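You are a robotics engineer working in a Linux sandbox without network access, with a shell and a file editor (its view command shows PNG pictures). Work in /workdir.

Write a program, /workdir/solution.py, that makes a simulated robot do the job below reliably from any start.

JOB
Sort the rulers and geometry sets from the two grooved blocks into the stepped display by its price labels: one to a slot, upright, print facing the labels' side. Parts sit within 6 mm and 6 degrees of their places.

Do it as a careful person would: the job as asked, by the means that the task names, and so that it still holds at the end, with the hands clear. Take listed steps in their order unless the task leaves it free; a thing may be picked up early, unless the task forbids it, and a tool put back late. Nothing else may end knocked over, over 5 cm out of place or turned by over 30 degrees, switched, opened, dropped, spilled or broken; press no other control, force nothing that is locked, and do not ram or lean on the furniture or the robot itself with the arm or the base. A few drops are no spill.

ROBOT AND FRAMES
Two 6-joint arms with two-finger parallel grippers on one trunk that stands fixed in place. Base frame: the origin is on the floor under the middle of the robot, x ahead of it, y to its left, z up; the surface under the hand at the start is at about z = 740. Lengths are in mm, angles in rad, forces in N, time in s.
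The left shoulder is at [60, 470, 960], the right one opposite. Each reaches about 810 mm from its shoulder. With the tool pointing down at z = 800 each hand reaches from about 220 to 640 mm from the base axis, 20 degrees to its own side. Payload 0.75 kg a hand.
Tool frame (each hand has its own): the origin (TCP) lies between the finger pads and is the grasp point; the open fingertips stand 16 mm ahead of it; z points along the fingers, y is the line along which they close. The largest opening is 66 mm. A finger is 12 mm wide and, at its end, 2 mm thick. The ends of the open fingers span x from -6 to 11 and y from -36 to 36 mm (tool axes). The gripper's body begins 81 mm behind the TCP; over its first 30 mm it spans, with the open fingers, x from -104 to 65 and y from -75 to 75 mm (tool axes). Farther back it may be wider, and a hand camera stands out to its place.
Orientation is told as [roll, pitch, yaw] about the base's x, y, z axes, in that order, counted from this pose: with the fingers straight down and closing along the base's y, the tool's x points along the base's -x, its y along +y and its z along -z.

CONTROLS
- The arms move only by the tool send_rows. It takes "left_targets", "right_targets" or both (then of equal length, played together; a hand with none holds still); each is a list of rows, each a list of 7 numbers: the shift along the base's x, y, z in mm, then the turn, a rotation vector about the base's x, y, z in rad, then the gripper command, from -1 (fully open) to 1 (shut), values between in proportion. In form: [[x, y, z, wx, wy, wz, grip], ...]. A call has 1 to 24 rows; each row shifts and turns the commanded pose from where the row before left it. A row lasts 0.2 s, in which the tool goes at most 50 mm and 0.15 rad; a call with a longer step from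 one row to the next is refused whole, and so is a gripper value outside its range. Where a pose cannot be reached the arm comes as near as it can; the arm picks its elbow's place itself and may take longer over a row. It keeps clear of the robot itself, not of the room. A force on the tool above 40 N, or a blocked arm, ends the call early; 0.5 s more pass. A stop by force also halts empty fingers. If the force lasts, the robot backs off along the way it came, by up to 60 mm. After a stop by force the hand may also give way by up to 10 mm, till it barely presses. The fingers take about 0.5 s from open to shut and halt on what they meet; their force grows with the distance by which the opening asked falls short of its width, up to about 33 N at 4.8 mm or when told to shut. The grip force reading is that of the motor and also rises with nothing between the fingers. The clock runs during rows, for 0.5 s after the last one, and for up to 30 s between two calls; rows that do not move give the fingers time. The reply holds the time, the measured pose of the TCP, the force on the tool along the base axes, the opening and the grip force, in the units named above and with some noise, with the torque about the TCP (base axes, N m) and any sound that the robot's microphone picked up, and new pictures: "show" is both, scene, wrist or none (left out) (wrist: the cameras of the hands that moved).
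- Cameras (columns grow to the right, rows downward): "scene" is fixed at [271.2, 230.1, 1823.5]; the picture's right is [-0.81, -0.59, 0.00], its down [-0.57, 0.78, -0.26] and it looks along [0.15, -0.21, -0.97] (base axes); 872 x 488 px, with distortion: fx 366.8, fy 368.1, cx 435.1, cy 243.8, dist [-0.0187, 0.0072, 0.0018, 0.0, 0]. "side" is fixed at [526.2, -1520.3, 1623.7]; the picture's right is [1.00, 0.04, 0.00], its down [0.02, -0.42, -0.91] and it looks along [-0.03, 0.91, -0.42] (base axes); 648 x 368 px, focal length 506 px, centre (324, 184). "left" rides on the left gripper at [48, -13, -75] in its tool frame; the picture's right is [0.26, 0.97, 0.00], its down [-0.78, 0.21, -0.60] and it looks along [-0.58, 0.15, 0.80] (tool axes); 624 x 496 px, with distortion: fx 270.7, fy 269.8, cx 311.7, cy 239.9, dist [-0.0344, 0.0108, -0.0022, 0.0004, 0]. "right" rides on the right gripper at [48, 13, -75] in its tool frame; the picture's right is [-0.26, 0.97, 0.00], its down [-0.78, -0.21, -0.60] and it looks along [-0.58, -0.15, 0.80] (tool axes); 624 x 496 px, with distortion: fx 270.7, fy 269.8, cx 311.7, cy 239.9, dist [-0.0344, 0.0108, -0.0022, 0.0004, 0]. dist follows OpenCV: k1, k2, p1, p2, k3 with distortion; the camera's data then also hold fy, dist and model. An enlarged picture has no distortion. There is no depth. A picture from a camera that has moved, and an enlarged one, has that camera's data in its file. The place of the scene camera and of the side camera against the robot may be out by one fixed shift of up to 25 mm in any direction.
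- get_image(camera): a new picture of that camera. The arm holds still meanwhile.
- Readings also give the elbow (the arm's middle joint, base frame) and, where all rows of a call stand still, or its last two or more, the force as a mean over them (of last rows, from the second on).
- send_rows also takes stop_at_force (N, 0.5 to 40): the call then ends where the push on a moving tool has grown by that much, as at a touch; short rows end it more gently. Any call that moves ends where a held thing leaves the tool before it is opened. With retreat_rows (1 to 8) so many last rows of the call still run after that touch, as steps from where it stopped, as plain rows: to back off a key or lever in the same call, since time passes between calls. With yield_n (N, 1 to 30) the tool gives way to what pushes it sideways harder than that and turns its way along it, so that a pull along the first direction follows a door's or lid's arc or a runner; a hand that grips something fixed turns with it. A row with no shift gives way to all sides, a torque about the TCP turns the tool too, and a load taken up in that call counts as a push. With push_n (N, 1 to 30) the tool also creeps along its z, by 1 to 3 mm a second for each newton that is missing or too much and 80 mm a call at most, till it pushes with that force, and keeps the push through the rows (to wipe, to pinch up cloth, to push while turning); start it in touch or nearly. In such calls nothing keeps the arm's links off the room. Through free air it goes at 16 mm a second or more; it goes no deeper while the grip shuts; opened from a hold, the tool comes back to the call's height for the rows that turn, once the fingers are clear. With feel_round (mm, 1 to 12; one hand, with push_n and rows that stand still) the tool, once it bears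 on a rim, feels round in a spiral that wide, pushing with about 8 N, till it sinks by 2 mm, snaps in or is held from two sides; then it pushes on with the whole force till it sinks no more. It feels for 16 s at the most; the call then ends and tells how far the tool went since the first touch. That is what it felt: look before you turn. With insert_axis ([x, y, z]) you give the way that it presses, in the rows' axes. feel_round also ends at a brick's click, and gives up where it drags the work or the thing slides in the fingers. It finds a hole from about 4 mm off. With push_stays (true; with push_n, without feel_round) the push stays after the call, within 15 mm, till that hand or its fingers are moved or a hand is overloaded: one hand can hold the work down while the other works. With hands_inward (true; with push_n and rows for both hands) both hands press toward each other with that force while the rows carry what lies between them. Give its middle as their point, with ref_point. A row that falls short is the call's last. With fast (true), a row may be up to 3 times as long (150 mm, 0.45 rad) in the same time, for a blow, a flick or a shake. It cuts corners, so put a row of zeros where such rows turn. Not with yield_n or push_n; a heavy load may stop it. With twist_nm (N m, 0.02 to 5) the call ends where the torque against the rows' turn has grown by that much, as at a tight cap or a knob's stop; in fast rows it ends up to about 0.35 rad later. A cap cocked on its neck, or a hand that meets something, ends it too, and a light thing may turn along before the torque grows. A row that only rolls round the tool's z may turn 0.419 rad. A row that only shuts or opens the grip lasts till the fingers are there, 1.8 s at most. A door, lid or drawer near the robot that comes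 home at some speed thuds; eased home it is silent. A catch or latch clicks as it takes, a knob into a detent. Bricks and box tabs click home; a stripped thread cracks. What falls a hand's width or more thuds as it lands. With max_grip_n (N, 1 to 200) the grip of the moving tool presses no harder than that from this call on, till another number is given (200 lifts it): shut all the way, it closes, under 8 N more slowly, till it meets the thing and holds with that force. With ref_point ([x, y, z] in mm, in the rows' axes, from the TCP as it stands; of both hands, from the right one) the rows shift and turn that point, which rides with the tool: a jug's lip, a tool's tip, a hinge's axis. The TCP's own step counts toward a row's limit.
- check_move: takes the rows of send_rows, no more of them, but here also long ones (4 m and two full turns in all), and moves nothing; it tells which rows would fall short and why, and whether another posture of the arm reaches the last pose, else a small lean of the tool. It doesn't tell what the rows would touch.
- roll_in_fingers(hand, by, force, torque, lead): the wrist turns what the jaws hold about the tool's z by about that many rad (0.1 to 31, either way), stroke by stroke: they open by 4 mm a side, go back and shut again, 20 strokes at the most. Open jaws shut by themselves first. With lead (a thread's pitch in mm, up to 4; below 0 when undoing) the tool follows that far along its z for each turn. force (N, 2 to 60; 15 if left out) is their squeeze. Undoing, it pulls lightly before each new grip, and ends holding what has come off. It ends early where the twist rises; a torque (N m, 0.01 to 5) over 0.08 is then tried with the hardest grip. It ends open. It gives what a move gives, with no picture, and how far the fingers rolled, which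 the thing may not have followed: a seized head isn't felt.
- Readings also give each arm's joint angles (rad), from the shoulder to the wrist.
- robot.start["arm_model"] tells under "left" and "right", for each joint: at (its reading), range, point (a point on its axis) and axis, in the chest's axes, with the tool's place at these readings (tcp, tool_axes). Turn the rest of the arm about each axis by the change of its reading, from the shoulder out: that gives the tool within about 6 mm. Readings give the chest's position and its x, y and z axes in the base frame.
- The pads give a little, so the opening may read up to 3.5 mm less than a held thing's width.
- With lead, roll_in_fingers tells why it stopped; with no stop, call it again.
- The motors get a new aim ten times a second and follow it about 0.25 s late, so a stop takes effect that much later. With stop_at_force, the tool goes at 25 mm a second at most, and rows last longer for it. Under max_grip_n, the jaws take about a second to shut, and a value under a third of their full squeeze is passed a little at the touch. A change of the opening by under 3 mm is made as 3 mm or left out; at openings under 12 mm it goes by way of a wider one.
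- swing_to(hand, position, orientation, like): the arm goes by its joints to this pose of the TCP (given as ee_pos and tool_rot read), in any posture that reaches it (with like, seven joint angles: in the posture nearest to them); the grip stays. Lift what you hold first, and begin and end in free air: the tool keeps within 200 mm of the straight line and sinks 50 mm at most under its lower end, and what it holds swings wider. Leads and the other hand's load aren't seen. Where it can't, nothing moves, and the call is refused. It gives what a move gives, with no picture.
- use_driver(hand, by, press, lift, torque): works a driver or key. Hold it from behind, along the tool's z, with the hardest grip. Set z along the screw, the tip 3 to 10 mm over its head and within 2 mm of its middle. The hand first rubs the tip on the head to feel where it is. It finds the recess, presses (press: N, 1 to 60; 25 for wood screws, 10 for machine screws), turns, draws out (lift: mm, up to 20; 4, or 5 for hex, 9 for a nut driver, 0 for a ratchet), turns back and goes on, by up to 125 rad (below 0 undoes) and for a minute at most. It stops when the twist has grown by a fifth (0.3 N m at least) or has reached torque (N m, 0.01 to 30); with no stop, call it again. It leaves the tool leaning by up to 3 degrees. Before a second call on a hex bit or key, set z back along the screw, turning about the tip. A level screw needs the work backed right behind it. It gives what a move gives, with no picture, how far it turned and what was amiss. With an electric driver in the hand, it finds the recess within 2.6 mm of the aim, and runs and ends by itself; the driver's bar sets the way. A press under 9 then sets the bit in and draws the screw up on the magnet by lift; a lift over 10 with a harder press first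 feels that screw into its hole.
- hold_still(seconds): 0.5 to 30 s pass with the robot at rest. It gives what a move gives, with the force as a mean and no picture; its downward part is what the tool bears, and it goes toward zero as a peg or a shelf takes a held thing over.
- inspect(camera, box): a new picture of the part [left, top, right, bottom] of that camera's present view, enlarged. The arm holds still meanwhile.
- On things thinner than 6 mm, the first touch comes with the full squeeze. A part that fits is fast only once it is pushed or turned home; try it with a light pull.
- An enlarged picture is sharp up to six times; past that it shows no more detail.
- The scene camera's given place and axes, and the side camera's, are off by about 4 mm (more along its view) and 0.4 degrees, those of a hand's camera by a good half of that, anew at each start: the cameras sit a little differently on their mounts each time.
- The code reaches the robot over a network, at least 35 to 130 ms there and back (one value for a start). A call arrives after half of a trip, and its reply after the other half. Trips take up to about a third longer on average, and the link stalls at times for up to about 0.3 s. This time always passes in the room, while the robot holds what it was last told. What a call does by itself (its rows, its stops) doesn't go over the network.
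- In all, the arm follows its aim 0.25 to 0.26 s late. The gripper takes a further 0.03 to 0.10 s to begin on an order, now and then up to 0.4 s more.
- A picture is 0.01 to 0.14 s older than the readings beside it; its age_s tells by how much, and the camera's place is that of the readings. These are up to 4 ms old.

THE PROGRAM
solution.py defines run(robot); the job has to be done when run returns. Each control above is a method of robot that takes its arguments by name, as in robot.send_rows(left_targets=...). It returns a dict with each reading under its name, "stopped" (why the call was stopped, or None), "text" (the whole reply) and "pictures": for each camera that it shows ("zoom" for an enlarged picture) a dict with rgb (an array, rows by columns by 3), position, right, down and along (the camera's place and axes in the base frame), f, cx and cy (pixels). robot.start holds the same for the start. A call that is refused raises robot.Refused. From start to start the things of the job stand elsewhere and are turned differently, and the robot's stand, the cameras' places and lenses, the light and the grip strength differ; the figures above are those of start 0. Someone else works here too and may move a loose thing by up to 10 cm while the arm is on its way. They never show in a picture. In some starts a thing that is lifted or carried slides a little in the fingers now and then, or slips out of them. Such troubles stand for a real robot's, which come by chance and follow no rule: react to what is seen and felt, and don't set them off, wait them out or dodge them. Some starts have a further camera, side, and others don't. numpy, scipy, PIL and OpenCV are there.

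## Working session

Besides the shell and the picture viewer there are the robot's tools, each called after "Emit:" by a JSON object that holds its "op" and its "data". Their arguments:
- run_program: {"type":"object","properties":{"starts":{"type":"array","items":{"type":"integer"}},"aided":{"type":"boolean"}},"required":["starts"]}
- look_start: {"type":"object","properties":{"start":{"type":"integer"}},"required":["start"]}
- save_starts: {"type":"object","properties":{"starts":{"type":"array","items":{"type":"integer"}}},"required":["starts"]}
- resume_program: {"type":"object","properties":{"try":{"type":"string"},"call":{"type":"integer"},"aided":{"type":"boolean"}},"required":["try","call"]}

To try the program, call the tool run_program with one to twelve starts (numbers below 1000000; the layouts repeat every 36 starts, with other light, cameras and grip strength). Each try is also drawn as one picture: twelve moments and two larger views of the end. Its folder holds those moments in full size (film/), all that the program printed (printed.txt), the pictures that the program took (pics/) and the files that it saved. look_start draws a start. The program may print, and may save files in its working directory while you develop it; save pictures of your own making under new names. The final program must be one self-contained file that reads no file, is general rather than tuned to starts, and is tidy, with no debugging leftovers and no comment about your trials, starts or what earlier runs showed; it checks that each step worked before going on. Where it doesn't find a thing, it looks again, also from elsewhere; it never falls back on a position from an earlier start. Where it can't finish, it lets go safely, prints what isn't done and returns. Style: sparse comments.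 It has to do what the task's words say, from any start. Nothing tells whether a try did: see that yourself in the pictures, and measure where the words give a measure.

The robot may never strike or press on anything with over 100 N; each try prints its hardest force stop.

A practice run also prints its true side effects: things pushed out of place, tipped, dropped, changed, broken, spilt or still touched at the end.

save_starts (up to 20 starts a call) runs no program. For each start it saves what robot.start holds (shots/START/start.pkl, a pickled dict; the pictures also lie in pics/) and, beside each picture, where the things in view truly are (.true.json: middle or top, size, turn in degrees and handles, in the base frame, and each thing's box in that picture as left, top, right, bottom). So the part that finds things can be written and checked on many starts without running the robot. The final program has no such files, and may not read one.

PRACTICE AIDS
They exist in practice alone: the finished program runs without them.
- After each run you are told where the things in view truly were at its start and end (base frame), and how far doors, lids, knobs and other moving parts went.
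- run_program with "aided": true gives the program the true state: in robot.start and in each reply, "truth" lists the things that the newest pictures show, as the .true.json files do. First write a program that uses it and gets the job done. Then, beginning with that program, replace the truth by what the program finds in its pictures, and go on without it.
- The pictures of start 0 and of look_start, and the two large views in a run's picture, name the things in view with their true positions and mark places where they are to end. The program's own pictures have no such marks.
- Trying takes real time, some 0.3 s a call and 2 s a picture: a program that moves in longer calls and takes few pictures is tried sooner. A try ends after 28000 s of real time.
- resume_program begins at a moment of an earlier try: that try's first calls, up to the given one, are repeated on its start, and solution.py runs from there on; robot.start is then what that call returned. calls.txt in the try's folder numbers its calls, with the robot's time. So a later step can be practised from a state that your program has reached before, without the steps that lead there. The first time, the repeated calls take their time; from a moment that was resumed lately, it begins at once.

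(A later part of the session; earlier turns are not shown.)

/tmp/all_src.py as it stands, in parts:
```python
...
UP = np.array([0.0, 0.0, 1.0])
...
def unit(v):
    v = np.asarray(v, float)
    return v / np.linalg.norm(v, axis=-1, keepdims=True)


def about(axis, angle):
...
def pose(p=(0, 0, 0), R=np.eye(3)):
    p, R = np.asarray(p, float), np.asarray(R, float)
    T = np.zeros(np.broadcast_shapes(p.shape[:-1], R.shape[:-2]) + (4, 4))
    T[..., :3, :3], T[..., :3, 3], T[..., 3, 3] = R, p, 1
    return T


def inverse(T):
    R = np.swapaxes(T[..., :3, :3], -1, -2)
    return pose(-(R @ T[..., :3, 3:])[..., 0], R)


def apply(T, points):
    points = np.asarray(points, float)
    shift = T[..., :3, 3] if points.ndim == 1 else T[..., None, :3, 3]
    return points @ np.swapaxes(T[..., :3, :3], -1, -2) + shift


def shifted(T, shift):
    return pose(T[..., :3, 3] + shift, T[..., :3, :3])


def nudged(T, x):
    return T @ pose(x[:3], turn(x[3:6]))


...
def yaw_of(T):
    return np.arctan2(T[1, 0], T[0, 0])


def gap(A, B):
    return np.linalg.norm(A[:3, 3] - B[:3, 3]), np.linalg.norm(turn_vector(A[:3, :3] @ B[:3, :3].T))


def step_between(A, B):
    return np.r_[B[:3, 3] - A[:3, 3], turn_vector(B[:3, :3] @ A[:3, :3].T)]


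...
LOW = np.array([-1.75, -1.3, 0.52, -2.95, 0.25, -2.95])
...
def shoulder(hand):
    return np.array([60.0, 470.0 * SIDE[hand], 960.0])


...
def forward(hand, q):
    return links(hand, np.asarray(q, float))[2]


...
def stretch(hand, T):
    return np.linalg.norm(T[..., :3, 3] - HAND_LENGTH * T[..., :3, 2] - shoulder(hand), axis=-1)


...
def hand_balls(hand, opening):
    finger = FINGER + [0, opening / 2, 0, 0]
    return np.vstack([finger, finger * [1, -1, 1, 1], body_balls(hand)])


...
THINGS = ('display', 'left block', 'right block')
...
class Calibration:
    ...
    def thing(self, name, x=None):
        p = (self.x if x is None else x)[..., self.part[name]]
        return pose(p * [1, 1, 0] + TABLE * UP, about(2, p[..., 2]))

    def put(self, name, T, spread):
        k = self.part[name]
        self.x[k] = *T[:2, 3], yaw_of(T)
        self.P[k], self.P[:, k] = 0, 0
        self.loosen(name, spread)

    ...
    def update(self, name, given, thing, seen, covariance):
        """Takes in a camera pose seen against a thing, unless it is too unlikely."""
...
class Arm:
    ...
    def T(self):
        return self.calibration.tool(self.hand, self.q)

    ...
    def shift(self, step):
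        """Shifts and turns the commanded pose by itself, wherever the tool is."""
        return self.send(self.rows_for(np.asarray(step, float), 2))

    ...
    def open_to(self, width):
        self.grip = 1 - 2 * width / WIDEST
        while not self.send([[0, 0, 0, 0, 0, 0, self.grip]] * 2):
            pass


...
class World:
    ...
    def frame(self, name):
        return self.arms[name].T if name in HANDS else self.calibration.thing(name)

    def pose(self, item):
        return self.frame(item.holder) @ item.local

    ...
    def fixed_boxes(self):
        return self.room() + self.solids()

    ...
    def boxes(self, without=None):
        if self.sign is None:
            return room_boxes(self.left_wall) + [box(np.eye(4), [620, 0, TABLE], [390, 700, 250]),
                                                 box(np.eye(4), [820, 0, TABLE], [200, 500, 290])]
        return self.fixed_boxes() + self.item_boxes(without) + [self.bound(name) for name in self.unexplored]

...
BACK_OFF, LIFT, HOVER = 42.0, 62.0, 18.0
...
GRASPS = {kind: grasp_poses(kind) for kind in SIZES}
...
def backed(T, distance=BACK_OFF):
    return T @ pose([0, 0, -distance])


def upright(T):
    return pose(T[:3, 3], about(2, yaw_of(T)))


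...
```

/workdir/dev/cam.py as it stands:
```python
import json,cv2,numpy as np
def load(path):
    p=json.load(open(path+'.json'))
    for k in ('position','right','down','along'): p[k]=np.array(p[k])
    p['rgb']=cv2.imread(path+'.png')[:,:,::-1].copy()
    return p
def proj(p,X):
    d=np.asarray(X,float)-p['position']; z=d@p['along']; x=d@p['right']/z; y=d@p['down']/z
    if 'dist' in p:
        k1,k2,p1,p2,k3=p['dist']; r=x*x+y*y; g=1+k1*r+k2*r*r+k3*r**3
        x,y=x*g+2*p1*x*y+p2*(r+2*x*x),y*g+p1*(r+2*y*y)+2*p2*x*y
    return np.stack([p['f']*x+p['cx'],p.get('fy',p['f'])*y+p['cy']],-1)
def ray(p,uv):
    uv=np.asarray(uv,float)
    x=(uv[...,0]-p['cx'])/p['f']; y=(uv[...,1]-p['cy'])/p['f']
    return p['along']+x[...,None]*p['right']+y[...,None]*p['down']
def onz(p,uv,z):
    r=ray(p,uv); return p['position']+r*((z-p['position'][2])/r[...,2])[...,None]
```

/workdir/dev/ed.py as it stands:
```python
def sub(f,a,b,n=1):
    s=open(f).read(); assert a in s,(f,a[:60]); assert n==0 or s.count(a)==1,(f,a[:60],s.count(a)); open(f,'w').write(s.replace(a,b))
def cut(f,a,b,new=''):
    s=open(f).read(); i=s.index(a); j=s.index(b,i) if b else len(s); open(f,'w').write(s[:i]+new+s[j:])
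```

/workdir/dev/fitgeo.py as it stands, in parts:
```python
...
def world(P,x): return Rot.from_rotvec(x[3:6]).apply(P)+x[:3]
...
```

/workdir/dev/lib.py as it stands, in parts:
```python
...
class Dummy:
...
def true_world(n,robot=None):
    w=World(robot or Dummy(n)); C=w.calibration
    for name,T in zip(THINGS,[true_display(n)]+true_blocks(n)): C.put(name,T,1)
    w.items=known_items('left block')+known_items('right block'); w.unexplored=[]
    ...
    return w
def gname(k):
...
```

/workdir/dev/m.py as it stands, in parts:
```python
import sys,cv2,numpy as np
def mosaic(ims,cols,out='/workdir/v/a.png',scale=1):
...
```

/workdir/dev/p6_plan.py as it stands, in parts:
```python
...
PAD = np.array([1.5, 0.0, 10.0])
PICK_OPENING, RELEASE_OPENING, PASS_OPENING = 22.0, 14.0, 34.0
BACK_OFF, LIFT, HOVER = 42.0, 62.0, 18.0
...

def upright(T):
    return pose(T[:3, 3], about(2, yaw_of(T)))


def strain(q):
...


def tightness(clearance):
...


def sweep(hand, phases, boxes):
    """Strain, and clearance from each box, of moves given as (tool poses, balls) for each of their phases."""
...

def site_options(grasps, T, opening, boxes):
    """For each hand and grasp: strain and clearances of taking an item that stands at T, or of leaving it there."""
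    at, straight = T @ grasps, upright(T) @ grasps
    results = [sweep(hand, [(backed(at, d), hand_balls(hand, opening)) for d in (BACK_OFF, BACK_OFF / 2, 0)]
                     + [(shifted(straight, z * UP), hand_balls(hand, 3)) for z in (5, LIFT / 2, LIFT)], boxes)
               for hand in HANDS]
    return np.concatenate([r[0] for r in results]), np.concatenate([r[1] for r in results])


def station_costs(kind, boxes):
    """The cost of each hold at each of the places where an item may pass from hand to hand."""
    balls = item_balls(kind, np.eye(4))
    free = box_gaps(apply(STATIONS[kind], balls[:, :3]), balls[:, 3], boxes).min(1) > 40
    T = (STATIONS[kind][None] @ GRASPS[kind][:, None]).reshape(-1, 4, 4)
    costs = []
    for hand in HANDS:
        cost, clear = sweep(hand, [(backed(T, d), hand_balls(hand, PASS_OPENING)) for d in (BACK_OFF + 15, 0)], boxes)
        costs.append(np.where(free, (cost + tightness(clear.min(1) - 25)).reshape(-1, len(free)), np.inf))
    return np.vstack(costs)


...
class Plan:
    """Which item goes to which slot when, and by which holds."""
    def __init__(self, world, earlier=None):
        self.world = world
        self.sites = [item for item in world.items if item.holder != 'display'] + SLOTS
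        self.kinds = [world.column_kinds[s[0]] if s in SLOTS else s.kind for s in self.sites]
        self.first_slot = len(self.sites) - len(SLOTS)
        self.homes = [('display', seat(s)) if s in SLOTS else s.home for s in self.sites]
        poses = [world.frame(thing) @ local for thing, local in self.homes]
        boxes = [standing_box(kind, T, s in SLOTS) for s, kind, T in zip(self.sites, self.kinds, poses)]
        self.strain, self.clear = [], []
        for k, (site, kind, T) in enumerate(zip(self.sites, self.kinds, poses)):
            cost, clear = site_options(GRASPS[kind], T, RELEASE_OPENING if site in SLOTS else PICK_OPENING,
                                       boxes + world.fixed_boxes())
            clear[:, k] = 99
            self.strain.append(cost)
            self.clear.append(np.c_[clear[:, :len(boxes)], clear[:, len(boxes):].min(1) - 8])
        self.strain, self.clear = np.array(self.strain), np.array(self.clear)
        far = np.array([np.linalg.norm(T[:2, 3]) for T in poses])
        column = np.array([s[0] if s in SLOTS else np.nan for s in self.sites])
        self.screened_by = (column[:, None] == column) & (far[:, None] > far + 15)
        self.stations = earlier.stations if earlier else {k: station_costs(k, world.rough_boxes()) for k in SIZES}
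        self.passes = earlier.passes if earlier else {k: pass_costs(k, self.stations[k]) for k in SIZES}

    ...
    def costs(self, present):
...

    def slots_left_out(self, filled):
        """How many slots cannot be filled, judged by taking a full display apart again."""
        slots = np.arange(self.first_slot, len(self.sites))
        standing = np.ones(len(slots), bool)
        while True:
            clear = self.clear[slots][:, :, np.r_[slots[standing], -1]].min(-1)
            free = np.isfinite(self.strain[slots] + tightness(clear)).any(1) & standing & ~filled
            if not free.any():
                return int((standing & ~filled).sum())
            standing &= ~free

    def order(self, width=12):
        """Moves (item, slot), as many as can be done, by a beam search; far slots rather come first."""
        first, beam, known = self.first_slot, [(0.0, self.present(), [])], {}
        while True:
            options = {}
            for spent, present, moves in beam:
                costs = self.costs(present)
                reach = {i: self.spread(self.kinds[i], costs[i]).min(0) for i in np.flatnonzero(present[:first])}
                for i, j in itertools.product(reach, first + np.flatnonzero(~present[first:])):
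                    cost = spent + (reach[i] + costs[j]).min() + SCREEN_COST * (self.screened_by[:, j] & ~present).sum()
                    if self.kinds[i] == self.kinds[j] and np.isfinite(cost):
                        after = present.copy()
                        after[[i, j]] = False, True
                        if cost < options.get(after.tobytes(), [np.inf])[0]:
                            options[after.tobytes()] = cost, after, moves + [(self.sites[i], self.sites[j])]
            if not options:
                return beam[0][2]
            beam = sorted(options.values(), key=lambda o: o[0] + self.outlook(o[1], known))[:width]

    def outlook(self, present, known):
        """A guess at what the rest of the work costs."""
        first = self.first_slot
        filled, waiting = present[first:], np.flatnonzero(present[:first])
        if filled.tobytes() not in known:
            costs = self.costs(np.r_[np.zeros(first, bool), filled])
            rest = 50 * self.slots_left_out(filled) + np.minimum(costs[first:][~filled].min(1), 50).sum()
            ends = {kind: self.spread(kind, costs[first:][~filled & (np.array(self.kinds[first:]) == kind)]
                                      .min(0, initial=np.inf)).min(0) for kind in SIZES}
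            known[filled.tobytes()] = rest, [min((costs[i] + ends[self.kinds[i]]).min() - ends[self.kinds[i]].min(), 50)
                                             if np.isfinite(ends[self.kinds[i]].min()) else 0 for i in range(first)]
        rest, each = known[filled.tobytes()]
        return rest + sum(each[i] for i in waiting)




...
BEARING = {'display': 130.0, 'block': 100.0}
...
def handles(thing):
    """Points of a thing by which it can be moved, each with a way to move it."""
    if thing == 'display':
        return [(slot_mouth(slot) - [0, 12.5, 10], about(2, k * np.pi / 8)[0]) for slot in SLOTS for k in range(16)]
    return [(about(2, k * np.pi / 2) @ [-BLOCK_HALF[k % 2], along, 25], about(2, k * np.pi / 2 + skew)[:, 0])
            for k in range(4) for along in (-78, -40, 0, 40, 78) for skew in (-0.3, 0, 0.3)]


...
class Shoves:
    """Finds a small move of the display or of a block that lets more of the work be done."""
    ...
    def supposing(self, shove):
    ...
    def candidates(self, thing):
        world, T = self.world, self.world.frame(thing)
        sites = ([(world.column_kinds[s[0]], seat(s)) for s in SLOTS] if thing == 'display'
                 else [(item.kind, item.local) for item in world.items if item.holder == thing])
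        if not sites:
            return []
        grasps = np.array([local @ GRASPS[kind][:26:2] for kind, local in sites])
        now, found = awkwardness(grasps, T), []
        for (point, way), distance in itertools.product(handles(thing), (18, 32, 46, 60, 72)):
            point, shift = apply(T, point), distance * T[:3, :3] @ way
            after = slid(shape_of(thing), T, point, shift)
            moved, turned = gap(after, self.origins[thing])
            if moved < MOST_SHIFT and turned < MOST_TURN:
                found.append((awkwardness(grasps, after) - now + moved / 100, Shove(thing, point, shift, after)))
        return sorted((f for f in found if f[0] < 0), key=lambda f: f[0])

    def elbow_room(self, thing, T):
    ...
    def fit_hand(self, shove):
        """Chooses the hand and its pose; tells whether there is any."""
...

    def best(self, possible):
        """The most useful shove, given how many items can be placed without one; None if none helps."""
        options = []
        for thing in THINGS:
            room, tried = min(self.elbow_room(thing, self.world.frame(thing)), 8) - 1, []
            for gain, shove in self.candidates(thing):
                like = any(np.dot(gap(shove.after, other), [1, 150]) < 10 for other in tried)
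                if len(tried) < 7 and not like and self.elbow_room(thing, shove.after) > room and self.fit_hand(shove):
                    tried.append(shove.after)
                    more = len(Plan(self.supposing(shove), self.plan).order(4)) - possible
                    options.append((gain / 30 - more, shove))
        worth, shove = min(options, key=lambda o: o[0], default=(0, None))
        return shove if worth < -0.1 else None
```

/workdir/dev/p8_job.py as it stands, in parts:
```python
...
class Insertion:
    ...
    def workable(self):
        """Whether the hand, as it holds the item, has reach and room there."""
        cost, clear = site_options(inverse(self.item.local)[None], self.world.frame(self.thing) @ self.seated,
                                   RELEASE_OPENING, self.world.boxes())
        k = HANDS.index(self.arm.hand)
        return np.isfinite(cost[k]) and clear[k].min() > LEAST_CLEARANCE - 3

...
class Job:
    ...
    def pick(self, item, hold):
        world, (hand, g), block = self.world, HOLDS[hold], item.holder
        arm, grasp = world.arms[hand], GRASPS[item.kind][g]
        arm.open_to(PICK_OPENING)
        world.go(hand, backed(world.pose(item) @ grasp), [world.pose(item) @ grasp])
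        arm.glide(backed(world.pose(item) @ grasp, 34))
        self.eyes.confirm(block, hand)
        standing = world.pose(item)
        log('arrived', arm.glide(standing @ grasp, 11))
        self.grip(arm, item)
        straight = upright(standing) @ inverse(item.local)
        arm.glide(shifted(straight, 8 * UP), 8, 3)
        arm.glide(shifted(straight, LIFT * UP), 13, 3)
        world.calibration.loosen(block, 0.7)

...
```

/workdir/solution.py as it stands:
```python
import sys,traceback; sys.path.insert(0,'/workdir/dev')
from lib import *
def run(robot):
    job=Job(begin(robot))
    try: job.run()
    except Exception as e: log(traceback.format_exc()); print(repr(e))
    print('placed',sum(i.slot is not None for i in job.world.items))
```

View /workdir/start0/pics/000_side.png

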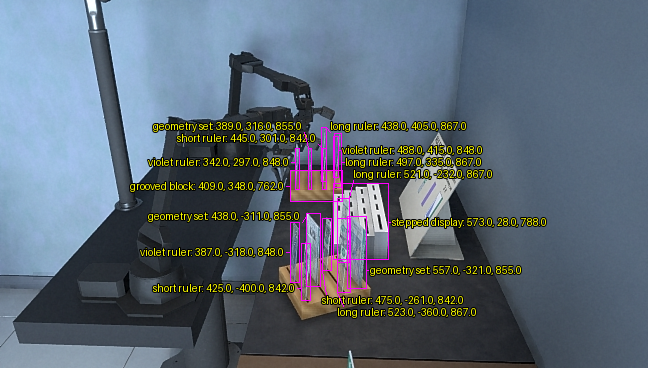

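View /workdir/start0/pics/000_scene.png

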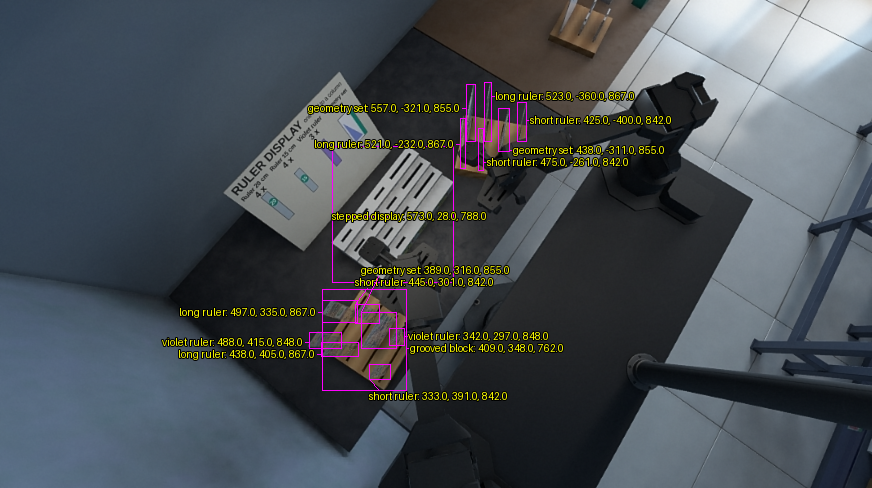

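```bash
cd /workdir/dev; cat mock.py; cat t14.py; time OMP_NUM_THREADS=1 python t30.py 19
```

```text
# kinematic stand-in with joint offsets and dead bands; vision is replaced by the truth plus noise
import lib
from lib import *
class Mock:
    class Refused(Exception): pass
    def __init__(s,n):
        s.n=n; s.start=pickle.load(open(f'/workdir/shots/{n}/start.pkl','rb')); s.t=0; s.rng=np.random.default_rng(n); s.pics=0; s.calls=0
        s.q={h:np.delete(s.start[h+'_joint angles'],2) for h in HANDS}; s.cmd={h:forward(h,s.q[h]) for h in HANDS}
        s.off={h:s.rng.normal(size=6)*[.015,.004,.004,.035,.02,.035] for h in HANDS}; s.open={h:66. for h in HANDS}
        s.things=dict(zip(THINGS,[true_display(n)]+true_blocks(n))); s.cam_err=pose(s.rng.normal(size=3)*8,turn(s.rng.normal(size=3)*.005))
    def reply(s):
        r=dict(s.start,time_s=s.t,pictures={},stopped=None)
        for h in HANDS:
            T=forward(h,s.q[h]); r[h+'_ee_pos']=list(T[:3,3]); r[h+'_tool_rot']=list(Rotation.from_matrix(T[:3,:3]@TOOL_DOWN).as_euler('xyz'))
            r[h+'_joint angles']=list(np.insert(s.q[h],2,0)); r[h+'_opening']=s.open[h]
            tau=.8-120*(posture(h,s.cmd[h])[0]-s.q[h])[1]+s.rng.normal()*.3
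            d=np.cross(about(2,-SIDE[h]*s.q[h][0])[:,1],(links(h,s.q[h])[1]-shoulder(h))/1000); r[h+'_force']=list(tau*d/(d@d))
        return r
    def send_rows(s,**kw):
        s.calls+=1
        for h in HANDS:
            assert len(kw.get(h+'_targets',[]))<=24
            for r in kw.get(h+'_targets',[]):
                assert np.linalg.norm(r[:3])<=50 and np.linalg.norm(r[3:6])<=.15 and abs(r[6])<=1
                s.cmd[h]=pose(s.cmd[h][:3,3]+r[:3],turn(r[3:6])@s.cmd[h][:3,:3]); s.t+=.2
                qc=posture(h,s.cmd[h])[0]
                if stretch(h,s.cmd[h])>605.8: s.cmd[h]=forward(h,qc)
                s.q[h]=np.clip(s.q[h],qc-DEAD_BAND*1.05,qc+DEAD_BAND*1.05); s.open[h]=max(16 if sys._getframe(4).f_code.co_name=='shove' else 1.7,33*(1-r[6]))
        s.t+=.65; return s.reply()
    def get_image(s,camera):
        s.pics+=1; s.t+=1.6; p=dict(s.start['pictures'][camera])
        if camera in HANDS:
            T=forward(camera,s.q[camera])@CAMERA_MOUNT[camera]; p.update(position=T[:3,3],right=T[:3,0],down=T[:3,1],along=T[:3,2])
        return dict(pictures={camera:p})
    def inspect(s,camera,box): return dict(pictures={'zoom':s.get_image(camera)['pictures'][camera]})
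    def true_camera(s,view):
        return forward(view.camera,s.q[view.camera]+s.off[view.camera])@CAMERA_MOUNT[view.camera] if view.camera in HANDS else view.given@s.cam_err
def patch(m):
    def locate_camera(view,shape,T,reach=30,boxes=()):
        if len(visible_edges(view,shape,T,boxes)[0])<40: return None
        true=min((X for k,X in m.things.items() if shape in k),key=lambda X:gap(X,T)[0])
        if shape=='block' and gap(true,T)[1]>2: true=true@pose(R=about(2,np.pi))
        view.T=nudged(T@inverse(true)@m.true_camera(view),m.rng.normal(size=6)*[.2,.2,.2,5e-4,5e-4,5e-4]); return np.diag([.1]*3+[3e-4]*3)**2
    lib.locate_camera=locate_camera
    lib.search_display=lambda v,lift=1: shifted(m.things['display'],[5,3,0]); lib.search_blocks=lambda v,lift=1:[m.things[k] for k in THINGS[1:]]
    J=m.job; 
    def fit_print(view,kind,T,pivot,*a):
        it=min(J.world.items,key=lambda i:gap(J.world.pose(i),T)[0]); bad=gap(J.world.pose(it),T)[1]>2
        return nudged(T,m.rng.normal(size=6)*[.4,0,.4,0,.002,0]),.4-.1*bad
    lib.fit_print=fit_print
    def add(s,view,block): s.sights.append(unit(view.eye-apply(block,135*UP))); s.name=min(THINGS[1:],key=lambda n:gap(J.world.frame(n),block)[0])
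    Survey.add=add; Survey.findings=lambda s:[(.3,i.kind,i.local) for i in known_items(s.name)]
    def seek(view,shape,T,reach,riders):
        n=min(THINGS,key=lambda n:gap(m.things[n],T)[0]); m.things[n]=T; return T
    lib.seek_thing=seek
if __name__=='__main__':
    import traceback; 
    for n in sys.argv[1:]:
        os.makedirs(f'/tmp/mk/{n}',exist_ok=True); os.chdir(f'/tmp/mk/{n}'); os.system('rm -f views.pkl')
        m=Mock(int(n)); t=time.time(); job=m.job=Job(begin(m)); patch(m)
        try: job.run()
        except Trouble as e: print(n,'TROUBLE',e,[f.name for f in traceback.extract_tb(e.__traceback__)])
        print(n,'placed',sum(i.slot is not None for i in job.world.items),'shoves',8-job.shoves_left,'sim',round(m.t),'calls',m.calls,'pics',m.pics,'cpu',round(time.time()-t),flush=True); os.system('rm -f views.pkl calls.pkl')
from lib import *
def nm(P,k): return (P.kinds[k][0]+(str(P.sites[k][1]) if k>=14 else f'#{k}')) if k<28 else 'fixed'
def gname(k):
    h,g=HOLDS[k]; G=GRASPS['long ruler'][g]; return f"{h[0].upper()}{np.degrees(np.arctan2(-G[0,2],-G[2,2])):.0f}/{(G[:3,:3]@PAD+G[:3,3])[2]-236:.0f}{'f' if g%2 else ''}"
if __name__=='__main__':
  for s in map(int,sys.argv[1:]):
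    w=true_world(s); P=Plan(w); moves,cost=P.order(),0; pres=P.present()
    for i,j in [(P.sites.index(a),P.sites.index(b)) for a,b in moves]: pres[[i,j]]=False,True
    print(s,'left out at start',P.slots_left_out(np.zeros(14,bool)))
    c=P.costs(pres)
    for k in [k for k in range(28) if pres[k]==(k<14)]:
        cl=np.where(np.r_[pres,True],P.clear[k],99); ok=np.flatnonzero(np.isfinite(P.strain[k])); ok=ok[np.argsort(-cl[ok].min(1))][:5]
        print('  ',nm(P,k),c[k].min().round(1),[f"{gname(a)} {cl[a].min():.0f} {nm(P,cl[a].argmin())}" for a in ok])
19 18 6 | r60R 35mm 15d ->2 | d46L 40mm 6d ->2 | l18L 17mm 2d ->2 | l18L 31mm 5d ->2 NONE
real	0m21.261s
user	0m20.698s
sys	0m0.512s
```

```bash
cd /workdir/dev; cat mock0.py; cat ed.py; ls ../runs | tail -30
```

```text
from lib import *
class Mock:
    class Refused(Exception): pass
    def __init__(s,n):
        s.start=pickle.load(open(f'/workdir/shots/{n}/start.pkl','rb')); s.t=0
        s.T={h:pose(s.start[h+'_ee_pos'],Rotation.from_euler('xyz',s.start[h+'_tool_rot']).as_matrix()@TOOL_DOWN) for h in HANDS}
    def reply(s):
        r=dict(s.start,time_s=s.t,pictures={})
        for h in HANDS: r[h+'_ee_pos']=list(s.T[h][:3,3]); r[h+'_tool_rot']=list(Rotation.from_matrix(s.T[h][:3,:3]@TOOL_DOWN).as_euler('xyz'))
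        return r
    def send_rows(s,**kw):
        for h in HANDS:
            for r in kw.get(h+'_targets',[]):
                assert np.linalg.norm(r[:3])<=50 and np.linalg.norm(r[3:6])<=.15
                s.T[h]=pose(s.T[h][:3,3]+r[:3],turn(r[3:6])@s.T[h][:3,:3]); s.t+=.2
        s.t+=.5; return s.reply()
    def get_image(s,camera): return dict(pictures={camera:s.start['pictures'][camera]})
if __name__=='__main__':
    import runpy; os.makedirs('/tmp/mk',exist_ok=True); os.chdir('/tmp/mk')
    for n in sys.argv[1:]:
        m=Mock(int(n)); t=time.time(); runpy.run_path('/workdir/solution.py')['run'](m); print(n,m.t,time.time()-t)
def sub(f,a,b,n=1):
    s=open(f).read(); assert a in s,(f,a[:60]); assert n==0 or s.count(a)==1,(f,a[:60],s.count(a)); open(f,'w').write(s.replace(a,b))
def cut(f,a,b,new=''):
    s=open(f).read(); i=s.index(a); j=s.index(b,i) if b else len(s); open(f,'w').write(s[:i]+new+s[j:])
008_start10
009_start10
009_start12
009_start5
010_start10
010_start12
010_start5
011_start10
011_start12
011_start5
012_start10
013_start10
013_start13
014_start10
015_start12
015_start16
015_start17
015_start18
015_start20
015_start4
015_start46
015_start49
015_start5
015_start7
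016_start0
016_start16
016_start18
016_start2
016_start23
016_start4
```

```bash
cd /workdir/dev; python - <<'E'
from ed import *
f='p6_plan.py'
cut(f,'    def slots_left_out(self, filled):','    def order(self','''    def left_out(self, sites, fixed):
        """Which of these sites stay out of reach when they are cleared one after another, but for the fixed ones."""
        standing = np.ones(len(sites), bool)
        while True:
            clear = self.clear[sites][:, :, np.r_[sites[standing], -1]].min(-1)
            free = np.isfinite(self.strain[sites] + tightness(clear)).any(1) & standing & ~fixed
            if not free.any():
                return sites[standing & ~fixed]
            standing &= ~free

    def things_in_the_way(self):
        """The things with sites that cannot be reached in any order."""
        sites, present = np.arange(len(self.sites)), self.present()
        items, slots = np.split(sites, [self.first_slot])
        items = items[present[items]]
        stuck = np.r_[self.left_out(items, ~present[items]), self.left_out(slots, present[slots])]
        return sorted({self.homes[k][0] for k in stuck})

''')
sub(f,"""            rest = 50 * self.slots_left_out(filled) + np.minimum(costs[first:][~filled].min(1), 50).sum()
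""","""            rest = (50 * len(self.left_out(np.arange(first, len(present)), filled))
                    + np.minimum(costs[first:][~filled].min(1), 50).sum())
""")
sub(f,"for along in (-78, -40, 0, 40, 78) for skew in (-0.3, 0, 0.3)]","for along in (-80, -60, -30, 0, 30, 60, 80) for skew in (-0.36, -0.18, 0, 0.18, 0.36)]")
sub(f,"(18, 32, 46, 60, 72)","(18, 30, 42, 54, 64, 74)")
cut(f,'    def best(self, possible):',None,'''    def options(self, thing, possible):
        """Unlike shoves of a thing that a hand can do, each with its worth, until there are enough good ones."""
        room, options = min(self.elbow_room(thing, self.world.frame(thing)), 8) - 1, []
        for gain, shove in self.candidates(thing):
            like = any(np.dot(gap(shove.after, other.after), [1, 150]) < 8 for _, other in options)
            if not like and self.elbow_room(thing, shove.after) > room and self.fit_hand(shove):
                plan = Plan(self.supposing(shove), self.plan)
                solved = thing not in plan.things_in_the_way()
                options.append((len(plan.order(4)) - possible + solved / 2 - gain / 30, shove))
                if len(options) >= (7 if solved else 24):
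                    break
        return options

    def best(self, possible):
        """The most useful shove, given how many items can be placed without one; None if none helps."""
        for things in (self.plan.things_in_the_way(), THINGS):
            options = [option for thing in things for option in self.options(thing, possible)]
            worth, shove = max(options, key=lambda o: o[0], default=(0, None))
            if worth > 0.6:
                return shove
        return None
''')
E
cat > t30.py <<'E'
from lib import *
if 'CD' in os.environ: BEARING.update(display=float(os.environ['CD']),block=float(os.environ['CB']))
for s in map(int,sys.argv[1:]):
    w=true_world(s); origin={n:w.frame(n) for n in THINGS}; P=Plan(w); m=P.order(); out=[14-len(m),P.things_in_the_way()]; t=time.time()
    rng=np.random.default_rng(int(os.environ.get('SEED',0)))
    for k in range(6):
        if len(m)==14: break
        sh=Shoves(P,origin).best(len(m))
        if sh is None: out.append('NONE'); break
        w.calibration.put(sh.thing,nudged(sh.after,rng.normal(size=6)*[2,2,0,0,0,.012]*('SEED' in os.environ)),1); P=Plan(w,P); m=P.order(); d,a=gap(sh.after,origin[sh.thing])
        out.append(f"| {sh.thing[0]}{np.linalg.norm(sh.shift):.0f}{sh.hand[0].upper()} {d:.0f}mm {np.degrees(a):.0f}d ->{14-len(m)}")
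    print(s,round(time.time()-t),*out,flush=True)
E
time (printf '%s\n' 19 3 0 1 2 6 8 9 11 14 15 23 | OMP_NUM_THREADS=1 OPENBLAS_NUM_THREADS=1 xargs -P2 -n1 python t30.py)
```

```text
3 7 4 ['display'] | d74L 39mm 16d ->0
0 4 3 ['display'] | d74L 40mm 15d ->0
1 9 3 ['display', 'left block'] | d54R 41mm 10d ->3 | l74L 39mm 19d ->0
19 26 6 ['left block', 'right block'] | r74R 39mm 19d ->2 | l42L 33mm 8d ->2 | l30L 39mm 15d ->2 | d54L 40mm 10d ->2 NONE
2 9 3 ['display', 'left block'] | l74L 39mm 19d ->1 | d74L 39mm 16d ->0
8 3 3 ['display'] | d54L 40mm 10d ->0
6 17 5 ['left block', 'right block'] | r74R 39mm 19d ->1 | l54L 29mm 14d ->0
11 4 2 ['display'] | d54L 40mm 10d ->0
9 7 3 [] | d74L 40mm 15d ->0
14 4 5 ['display'] | d74L 40mm 15d ->0
15 4 2 ['display'] | d74L 34mm 16d ->0
23 3 1 ['right block'] | r74R 39mm 19d ->0
real	1m7.075s
user	2m1.126s
sys	0m5.478s
```

```bash
cd /workdir/dev; cat > t33.py <<'E'
from lib import *
s=int(sys.argv[1]); thing=sys.argv[2]+' block' if sys.argv[2]!='display' else 'display'
w=true_world(s); origin={n:w.frame(n) for n in THINGS}; P=Plan(w); S=Shoves(P,origin)
for n in THINGS: print(n,origin[n][:2,3],np.degrees(yaw_of(origin[n])))
room=min(S.elbow_room(thing,w.frame(thing)),8)-1; seen=[]
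for gain,sh in S.candidates(thing):
    if any(np.dot(gap(sh.after,o),[1,150])<8 for o in seen): continue
    seen.append(sh.after)
    if len(seen)>40: break
    er=S.elbow_room(thing,sh.after); fh=S.fit_hand(sh)
    p=Plan(S.supposing(sh),P)
    print(round(gain,1),step_between(origin[thing],sh.after)[[0,1,5]]*[1,1,57.3],'room',round(er),'hand',sh.hand,'stuck',p.things_in_the_way(),apply(inverse(origin[thing]),sh.point)[:2],(sh.shift@origin[thing][:3,:3])[:2])
E
OMP_NUM_THREADS=1 python t33.py 19 left
```

```text
display [474.  71.] -96.00000000000001
left block [539.55 420.65] -94.0
right block [ 544.92 -296.93] -76.0
-139.2 [-39.45  -0.42  18.7 ] room 46 hand None stuck ['right block'] [-80. 100.] [-26.07 -69.26]
-138.4 [-39.01   5.9  -18.7 ] room 57 hand None stuck ['right block'] [ 80. 100.] [ 26.07 -69.26]
-138.2 [-34.73  -0.6   16.08] room 47 hand None stuck ['right block'] [-80. 100.] [-22.55 -59.9 ]
-137.7 [-35.52   0.54  12.68] room 44 hand None stuck ['right block'] [-60. 100.] [-19.02 -50.54]
-137.7 [-35.36  -7.48  12.01] room 37 hand None stuck ['right block'] [-80. 100.] [ -9.67 -53.13]
-136.9 [-34.31   5.43 -16.08] room 60 hand None stuck ['right block'] [ 80. 100.] [ 22.55 -59.9 ]
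-135.2 [ -0.72 -38.94  19.06] room 7 hand None stuck ['right block'] [-95. -80.] [ 69.26 -26.07]
-134.8 [-33.98  12.32 -12.01] room 63 hand None stuck ['right block'] [ 80. 100.] [  9.67 -53.13]
-134.7 [-35.25   4.4  -12.68] room 63 hand None stuck ['right block'] [ 60. 100.] [ 19.02 -50.54]
-133.5 [ -0.35 -34.28  16.39] room 7 hand None stuck ['right block'] [-95. -80.] [ 59.9  -22.55]
-133.5 [-32.23  -4.23   8.3 ] room 36 hand None stuck ['right block'] [-60. 100.] [ -7.52 -41.32]
-133.1 [-28.07   0.43   9.75] room 38 hand None stuck ['right block'] [-60. 100.] [-14.8  -39.31]
-133.1 [-35.37  -8.65   6.53] room 36 hand None stuck ['right block'] [-60. 100.] [ -0. -42.]
-132.7 [  4.71  38.66 -19.06] room 49 hand None stuck ['right block'] [ 95. -80.] [-69.26 -26.07]
-132.7 [-34.38   3.91   7.74] room 43 hand None stuck ['right block'] [-30. 100.] [-14.8  -39.31]
-132.6 [-40.25  -3.65   3.72] room 44 hand None stuck ['right block'] [-30. 100.] [ -0. -42.]
-132.5 [-33.81 -15.2    5.92] room 32 hand None stuck ['right block'] [-80. 100.] [  7.52 -41.32]
-132.4 [-37.96   0.08   5.85] room 43 hand None stuck ['right block'] [-30. 100.] [ -7.52 -41.32]
-132.4 [-38.5    9.55   4.56] room 49 hand None stuck ['right block'] [  0. 100.] [-14.8  -39.31]
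-131.4 [-37.35 -12.67   4.51] room 37 hand None stuck ['right block'] [-60. 100.] [  7.52 -41.32]
-130.9 [-33.82  13.49  -6.53] room 55 hand None stuck ['right block'] [ 60. 100.] [ -0. -42.]
-130.8 [-31.33   8.68  -8.3 ] room 54 hand None stuck ['right block'] [ 60. 100.] [  7.52 -41.32]
-130.7 [-34.59   0.91  -7.74] room 55 hand None stuck ['right block'] [ 30. 100.] [ 14.8  -39.31]
-130.5 [-27.86   3.49  -9.75] room 52 hand None stuck ['right block'] [ 60. 100.] [ 14.8  -39.31]
-130.4 [-37.6    5.2   -5.85] room 55 hand None stuck ['right block'] [ 30. 100.] [  7.52 -41.32]
-130.4 [-31.36  19.76  -5.92] room 55 hand None stuck ['right block'] [ 80. 100.] [ -7.52 -41.32]
-130.3 [-35.22  17.74  -4.51] room 56 hand None stuck ['right block'] [ 60. 100.] [ -7.52 -41.32]
-130.1 [ -0.1  -29.44  13.74] room 9 hand None stuck ['left block', 'right block'] [-95. -80.] [ 50.54 -19.02]
-130.1 [  4.42  33.99 -16.39] room 44 hand None stuck ['right block'] [ 95. -80.] [-59.9  -22.55]
-129.9 [-39.45  -4.1   -4.56] room 54 hand None stuck ['right block'] [  0. 100.] [ 14.8  -39.31]
-129.8 [-39.35   9.21  -3.72] room 55 hand None stuck ['right block'] [ 30. 100.] [ -0. -42.]
-129.5 [-35.13 -19.03   3.88] room 35 hand None stuck ['right block'] [-80. 100.] [ 14.8  -39.31]
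-129.4 [-32.14  23.73  -3.88] room 56 hand None stuck ['right block'] [ 80. 100.] [-14.8  -39.31]
-128.6 [ 0.72 38.94 19.06] room 78 hand None stuck ['left block', 'right block'] [95. 80.] [-69.26  26.07]
-128.2 [  4.    29.16 -13.74] room 39 hand None stuck ['right block'] [ 95. -80.] [-50.54 -19.02]
-127.2 [-29.93   2.09  -0.  ] room 40 hand None stuck ['left block', 'right block'] [  0. 100.] [ -0. -30.]
-126.9 [-28.41   9.13  -1.01] room 43 hand None stuck ['left block', 'right block'] [ 30. 100.] [ -5.37 -29.52]
-126.7 [-29.4   -5.09   1.01] room 36 hand None stuck ['right block'] [-30. 100.] [  5.37 -29.52]
-126.4 [-27.54   6.94   3.19] room 40 hand None stuck ['left block', 'right block'] [  0. 100.] [-10.57 -28.08]
-126.1 [  6.92 -34.87  12.34] room 0 hand None stuck ['left block', 'right block'] [-95. -80.] [53.13 -9.67]
```

```bash
cd /workdir/dev; python - <<'E'
from ed import *
sub('t33.py',"    seen.append(sh.after)\n    if len(seen)>40: break\n    er=S.elbow_room(thing,sh.after); fh=S.fit_hand(sh)\n","    er=S.elbow_room(thing,sh.after); fh=S.fit_hand(sh)\n    if not fh: continue\n    seen.append(sh.after)\n    if len(seen)>40: break\n")
E
OMP_NUM_THREADS=1 python t33.py 19 left
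```

```text
display [474.  71.] -96.00000000000001
left block [539.55 420.65] -94.0
right block [ 544.92 -296.93] -76.0
-130.1 [ -0.1  -29.44  13.74] room 9 hand left stuck ['left block', 'right block'] [-95. -80.] [ 50.54 -19.02]
-109.8 [39.45  0.42 18.7 ] room 34 hand left stuck ['left block', 'right block'] [  80. -100.] [26.07 69.26]
-88.3 [34.73  0.6  16.08] room 34 hand left stuck ['left block', 'right block'] [  80. -100.] [22.55 59.9 ]
-73.4 [14.75 29.17 -8.01] room 33 hand left stuck ['left block', 'right block'] [ 95. -80.] [-42.   0.]
-68.9 [ 39.01  -5.9  -18.7 ] room 0 hand left stuck ['left block', 'right block'] [ -80. -100.] [-26.07  69.26]
-39.2 [ -0.41 -12.3    4.17] room 10 hand left stuck ['left block', 'right block'] [-95. -60.] [16.85 -6.34]
-38.3 [29.83  0.68 13.48] room 33 hand left stuck ['left block', 'right block'] [  80. -100.] [19.02 50.54]
-29.1 [  6.01 -25.24   4.77] room 0 hand left stuck ['left block', 'right block'] [-95. -60.] [30.  0.]
-10.5 [ 34.31  -5.43 -16.08] room 4 hand left stuck ['left block', 'right block'] [ -80. -100.] [-22.55  59.9 ]
-9.8 [ 12.77 -37.03   4.8 ] room 0 hand left stuck ['left block', 'right block'] [-95. -60.] [41.32  7.52]
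-7.4 [ 1.6  10.31 -4.46] room 23 hand left stuck ['left block', 'right block'] [ 95. -80.] [-16.85  -6.34]
-1.7 [23.7   0.67 10.39] room 30 hand left stuck ['left block', 'right block'] [  80. -100.] [14.8  39.31]
```

View /workdir/shots/19/pics/000_scene.png

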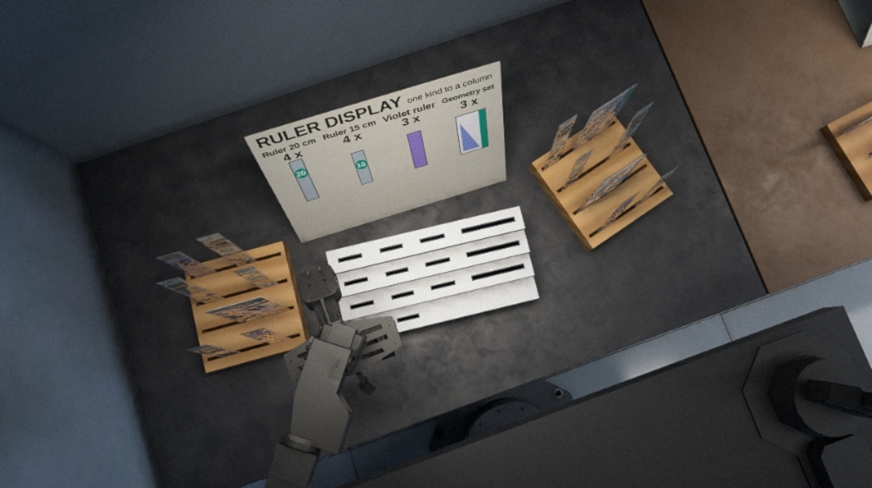

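```bash
cd /workdir/dev; cat > t34.py <<'E'
from lib import *
print('limit',stretch('left',forward('left',np.array([0,0,LOW[2],0,1,0]))), Dummy(0).start['arm_model']['left'])
for s in map(int,sys.argv[1:]):
    w=true_world(s); P=Plan(w); items=np.arange(14)
    for k in P.left_out(items,np.zeros(14,bool)):
        it=P.sites[k]; T=w.pose(it); h=it.holder.split()[0]; G=GRASPS[it.kind][:42:2]
        at=stretch(h,T@G); bk=stretch(h,backed(T@G)); up=stretch(h,shifted(upright(T)@G,LIFT*UP)); u0=stretch(h,upright(T)@G)
        j=np.maximum.reduce([at,bk,up]).argmin()
        print(s,it.kind,it.holder,it.local[:2,3],'best',gname(2*j),round(at[j]),round(bk[j]),round(u0[j]),round(up[j]),'finite',np.isfinite(P.strain[k]).sum())
E
OMP_NUM_THREADS=1 python t34.py 19 1 2 6 23
```

```text
limit 597.9190431547851 {'at': [0.73635, 0.24714, 0.0, 1.4584, -0.00052, 1.4495, 0.73443], 'range': [[-3.05433, 3.05433], [-1.81514, 1.22173], [0.0, 0.0], [0.03491, 3.10669], [-3.05433, 3.05433], [-1.8326, 2.19911], [-3.05433, 3.05433]], 'point': [[60.0, 470.0, -48.0], [60.0, 470.0, 0.0], [60.0, 470.0, 0.0], [157.2, 381.9, 276.3], [304.0, 248.8, 249.4], [377.4, 182.3, 236.0], [376.4, 183.3, 131.3]], 'axis': [[0.0, 0.0, -1.0], [0.6716, 0.741, 0.0], [0.0, 0.0, 0.0], [0.6716, 0.741, 0.0], [-0.7342, 0.6655, 0.1344], [0.6716, 0.7409, 0.0005], [0.0097, -0.0095, 0.9999]], 'slides': [False, False, False, False, False, False, False], 'tcp': [375.6, 184.2, 36.3], 'tool_axes': [[-1.0, 0.001, 0.0089], [0.0011, 1.0, 0.0095], [-0.0089, 0.0095, -0.9999]]}
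19 long ruler left block [20.5 76.5] best L-75/-95 598 612 583 585 finite 0
19 violet ruler left block [-60.   76.5] best L75/-95 596 608 584 581 finite 0
19 long ruler right block [-61.3  76.5] best L75/-95 612 620 596 598 finite 0
19 short ruler right block [-55.   24.5] best L75/-95 561 569 550 546 finite 14
19 long ruler right block [55.2 24.5] best L-75/-95 588 603 573 575 finite 0
19 geometry set right block [34.7 77. ] best L75/-95 636 650 629 628 finite 0
1 long ruler left block [20.5 76.5] best L-90/-55 541 536 526 527 finite 16
1 short ruler left block [50.3 24.5] best L-90/-18 496 488 483 482 finite 19
1 violet ruler left block [-60.   76.5] best L-75/-95 534 535 521 519 finite 18
2 long ruler left block [20.5 76.5] best L75/-95 587 594 572 573 finite 0
2 violet ruler left block [-60.   76.5] best L75/-95 582 583 570 567 finite 6
6 long ruler left block [20.5 76.5] best L-90/-55 511 499 497 497 finite 16
6 long ruler right block [-61.3  76.5] best L75/-95 629 638 614 615 finite 0
6 short ruler right block [-55.   24.5] best L75/-95 579 588 568 564 finite 6
6 long ruler right block [55.2 24.5] best L-75/-95 599 613 584 586 finite 0
6 geometry set right block [34.7 77. ] best L-0/-18 651 666 635 657 finite 0
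23 long ruler right block [-61.3  76.5] best L-75/-95 588 602 573 574 finite 0
```

```bash
cd /workdir/dev; python - <<'E'
from ed import *
f='p6_plan.py'
sub(f,'''def upright(T):''','''def eased(hand, T):
    """Tool poses for a pick, tipped a little out of the item's plane where that brings a far wrist nearer."""
    wrist = backed(T, BACK_OFF + HAND_LENGTH)[..., :3, 3] - shoulder(hand)
    tip = np.clip((np.linalg.norm(wrist, axis=-1) - 582) / 200, 0, 0.15) * (unit(wrist) * T[..., :3, 1]).sum(-1)
    return T @ pose(PAD, about(0, -tip)) @ pose(-PAD)


def upright(T):''')
cut(f,'def site_options(','def station_costs','''def site_options(grasps, T, boxes, picking=False):
    """For each hand and grasp: strain and clearances of taking an item that stands at T, or of leaving it there."""
    results = []
    for hand in HANDS:
        at, opening = (eased(hand, T @ grasps), PICK_OPENING) if picking else (T @ grasps, RELEASE_OPENING)
        near = [(backed(at, d), hand_balls(hand, opening)) for d in (BACK_OFF, BACK_OFF / 2, 0)]
        lift = [(shifted(upright(T) @ grasps, z * UP), hand_balls(hand, 3)) for z in (5, LIFT / 2, LIFT)]
        results.append(sweep(hand, near + lift, boxes))
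    return tuple(np.concatenate(part) for part in zip(*results))


''')
sub(f,"""            cost, clear = site_options(GRASPS[kind], T, RELEASE_OPENING if site in SLOTS else PICK_OPENING,
                                       boxes + world.fixed_boxes())
""","""            cost, clear = site_options(GRASPS[kind], T, boxes + world.fixed_boxes(), site not in SLOTS)
""")
f='p8_job.py'
sub(f,"""self.world.frame(self.thing) @ self.seated,
                                   RELEASE_OPENING, self.world.boxes())""","""self.world.frame(self.thing) @ self.seated,
                                   self.world.boxes())""")
sub(f,"""        arm, grasp = world.arms[hand], GRASPS[item.kind][g]
        arm.open_to(PICK_OPENING)
""","""        arm = world.arms[hand]
        grasp = inverse(world.pose(item)) @ eased(hand, world.pose(item) @ GRASPS[item.kind][g])
        arm.open_to(PICK_OPENING)
""")
E
grep -n site_options *.py | grep -v '^p[68]'
time (seq 0 25 | OMP_NUM_THREADS=1 OPENBLAS_NUM_THREADS=1 xargs -P2 -n1 python t30.py)
```

```text
0 4 3 ['display'] | d74L 40mm 15d ->0
1 4 2 ['display'] | d54R 41mm 10d ->0
2 4 1 ['display'] | d74L 39mm 16d ->0
3 7 4 ['display'] | d74L 39mm 16d ->0
4 0 0 []
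5 0 0 []
7 0 0 []
6 5 3 ['right block'] | r74R 39mm 19d ->0
9 0 0 []
8 3 3 ['display'] | d54L 40mm 10d ->0
10 0 0 []
12 0 0 []
11 4 2 ['display'] | d54L 40mm 10d ->0
13 0 0 []
14 3 5 ['display'] | d74L 40mm 15d ->0
16 0 0 []
15 5 2 ['display'] | d74L 34mm 16d ->0
17 0 0 []
18 0 0 []
20 0 0 []
21 0 0 []
22 0 0 []
23 0 0 []
24 0 0 []
25 0 0 []
19 20 4 ['left block', 'right block'] | r74R 39mm 19d ->2 | l74L 39mm 19d ->2 | d54L 40mm 10d ->2 NONE
real	1m8.599s
user	1m59.174s
sys	0m11.739s
```

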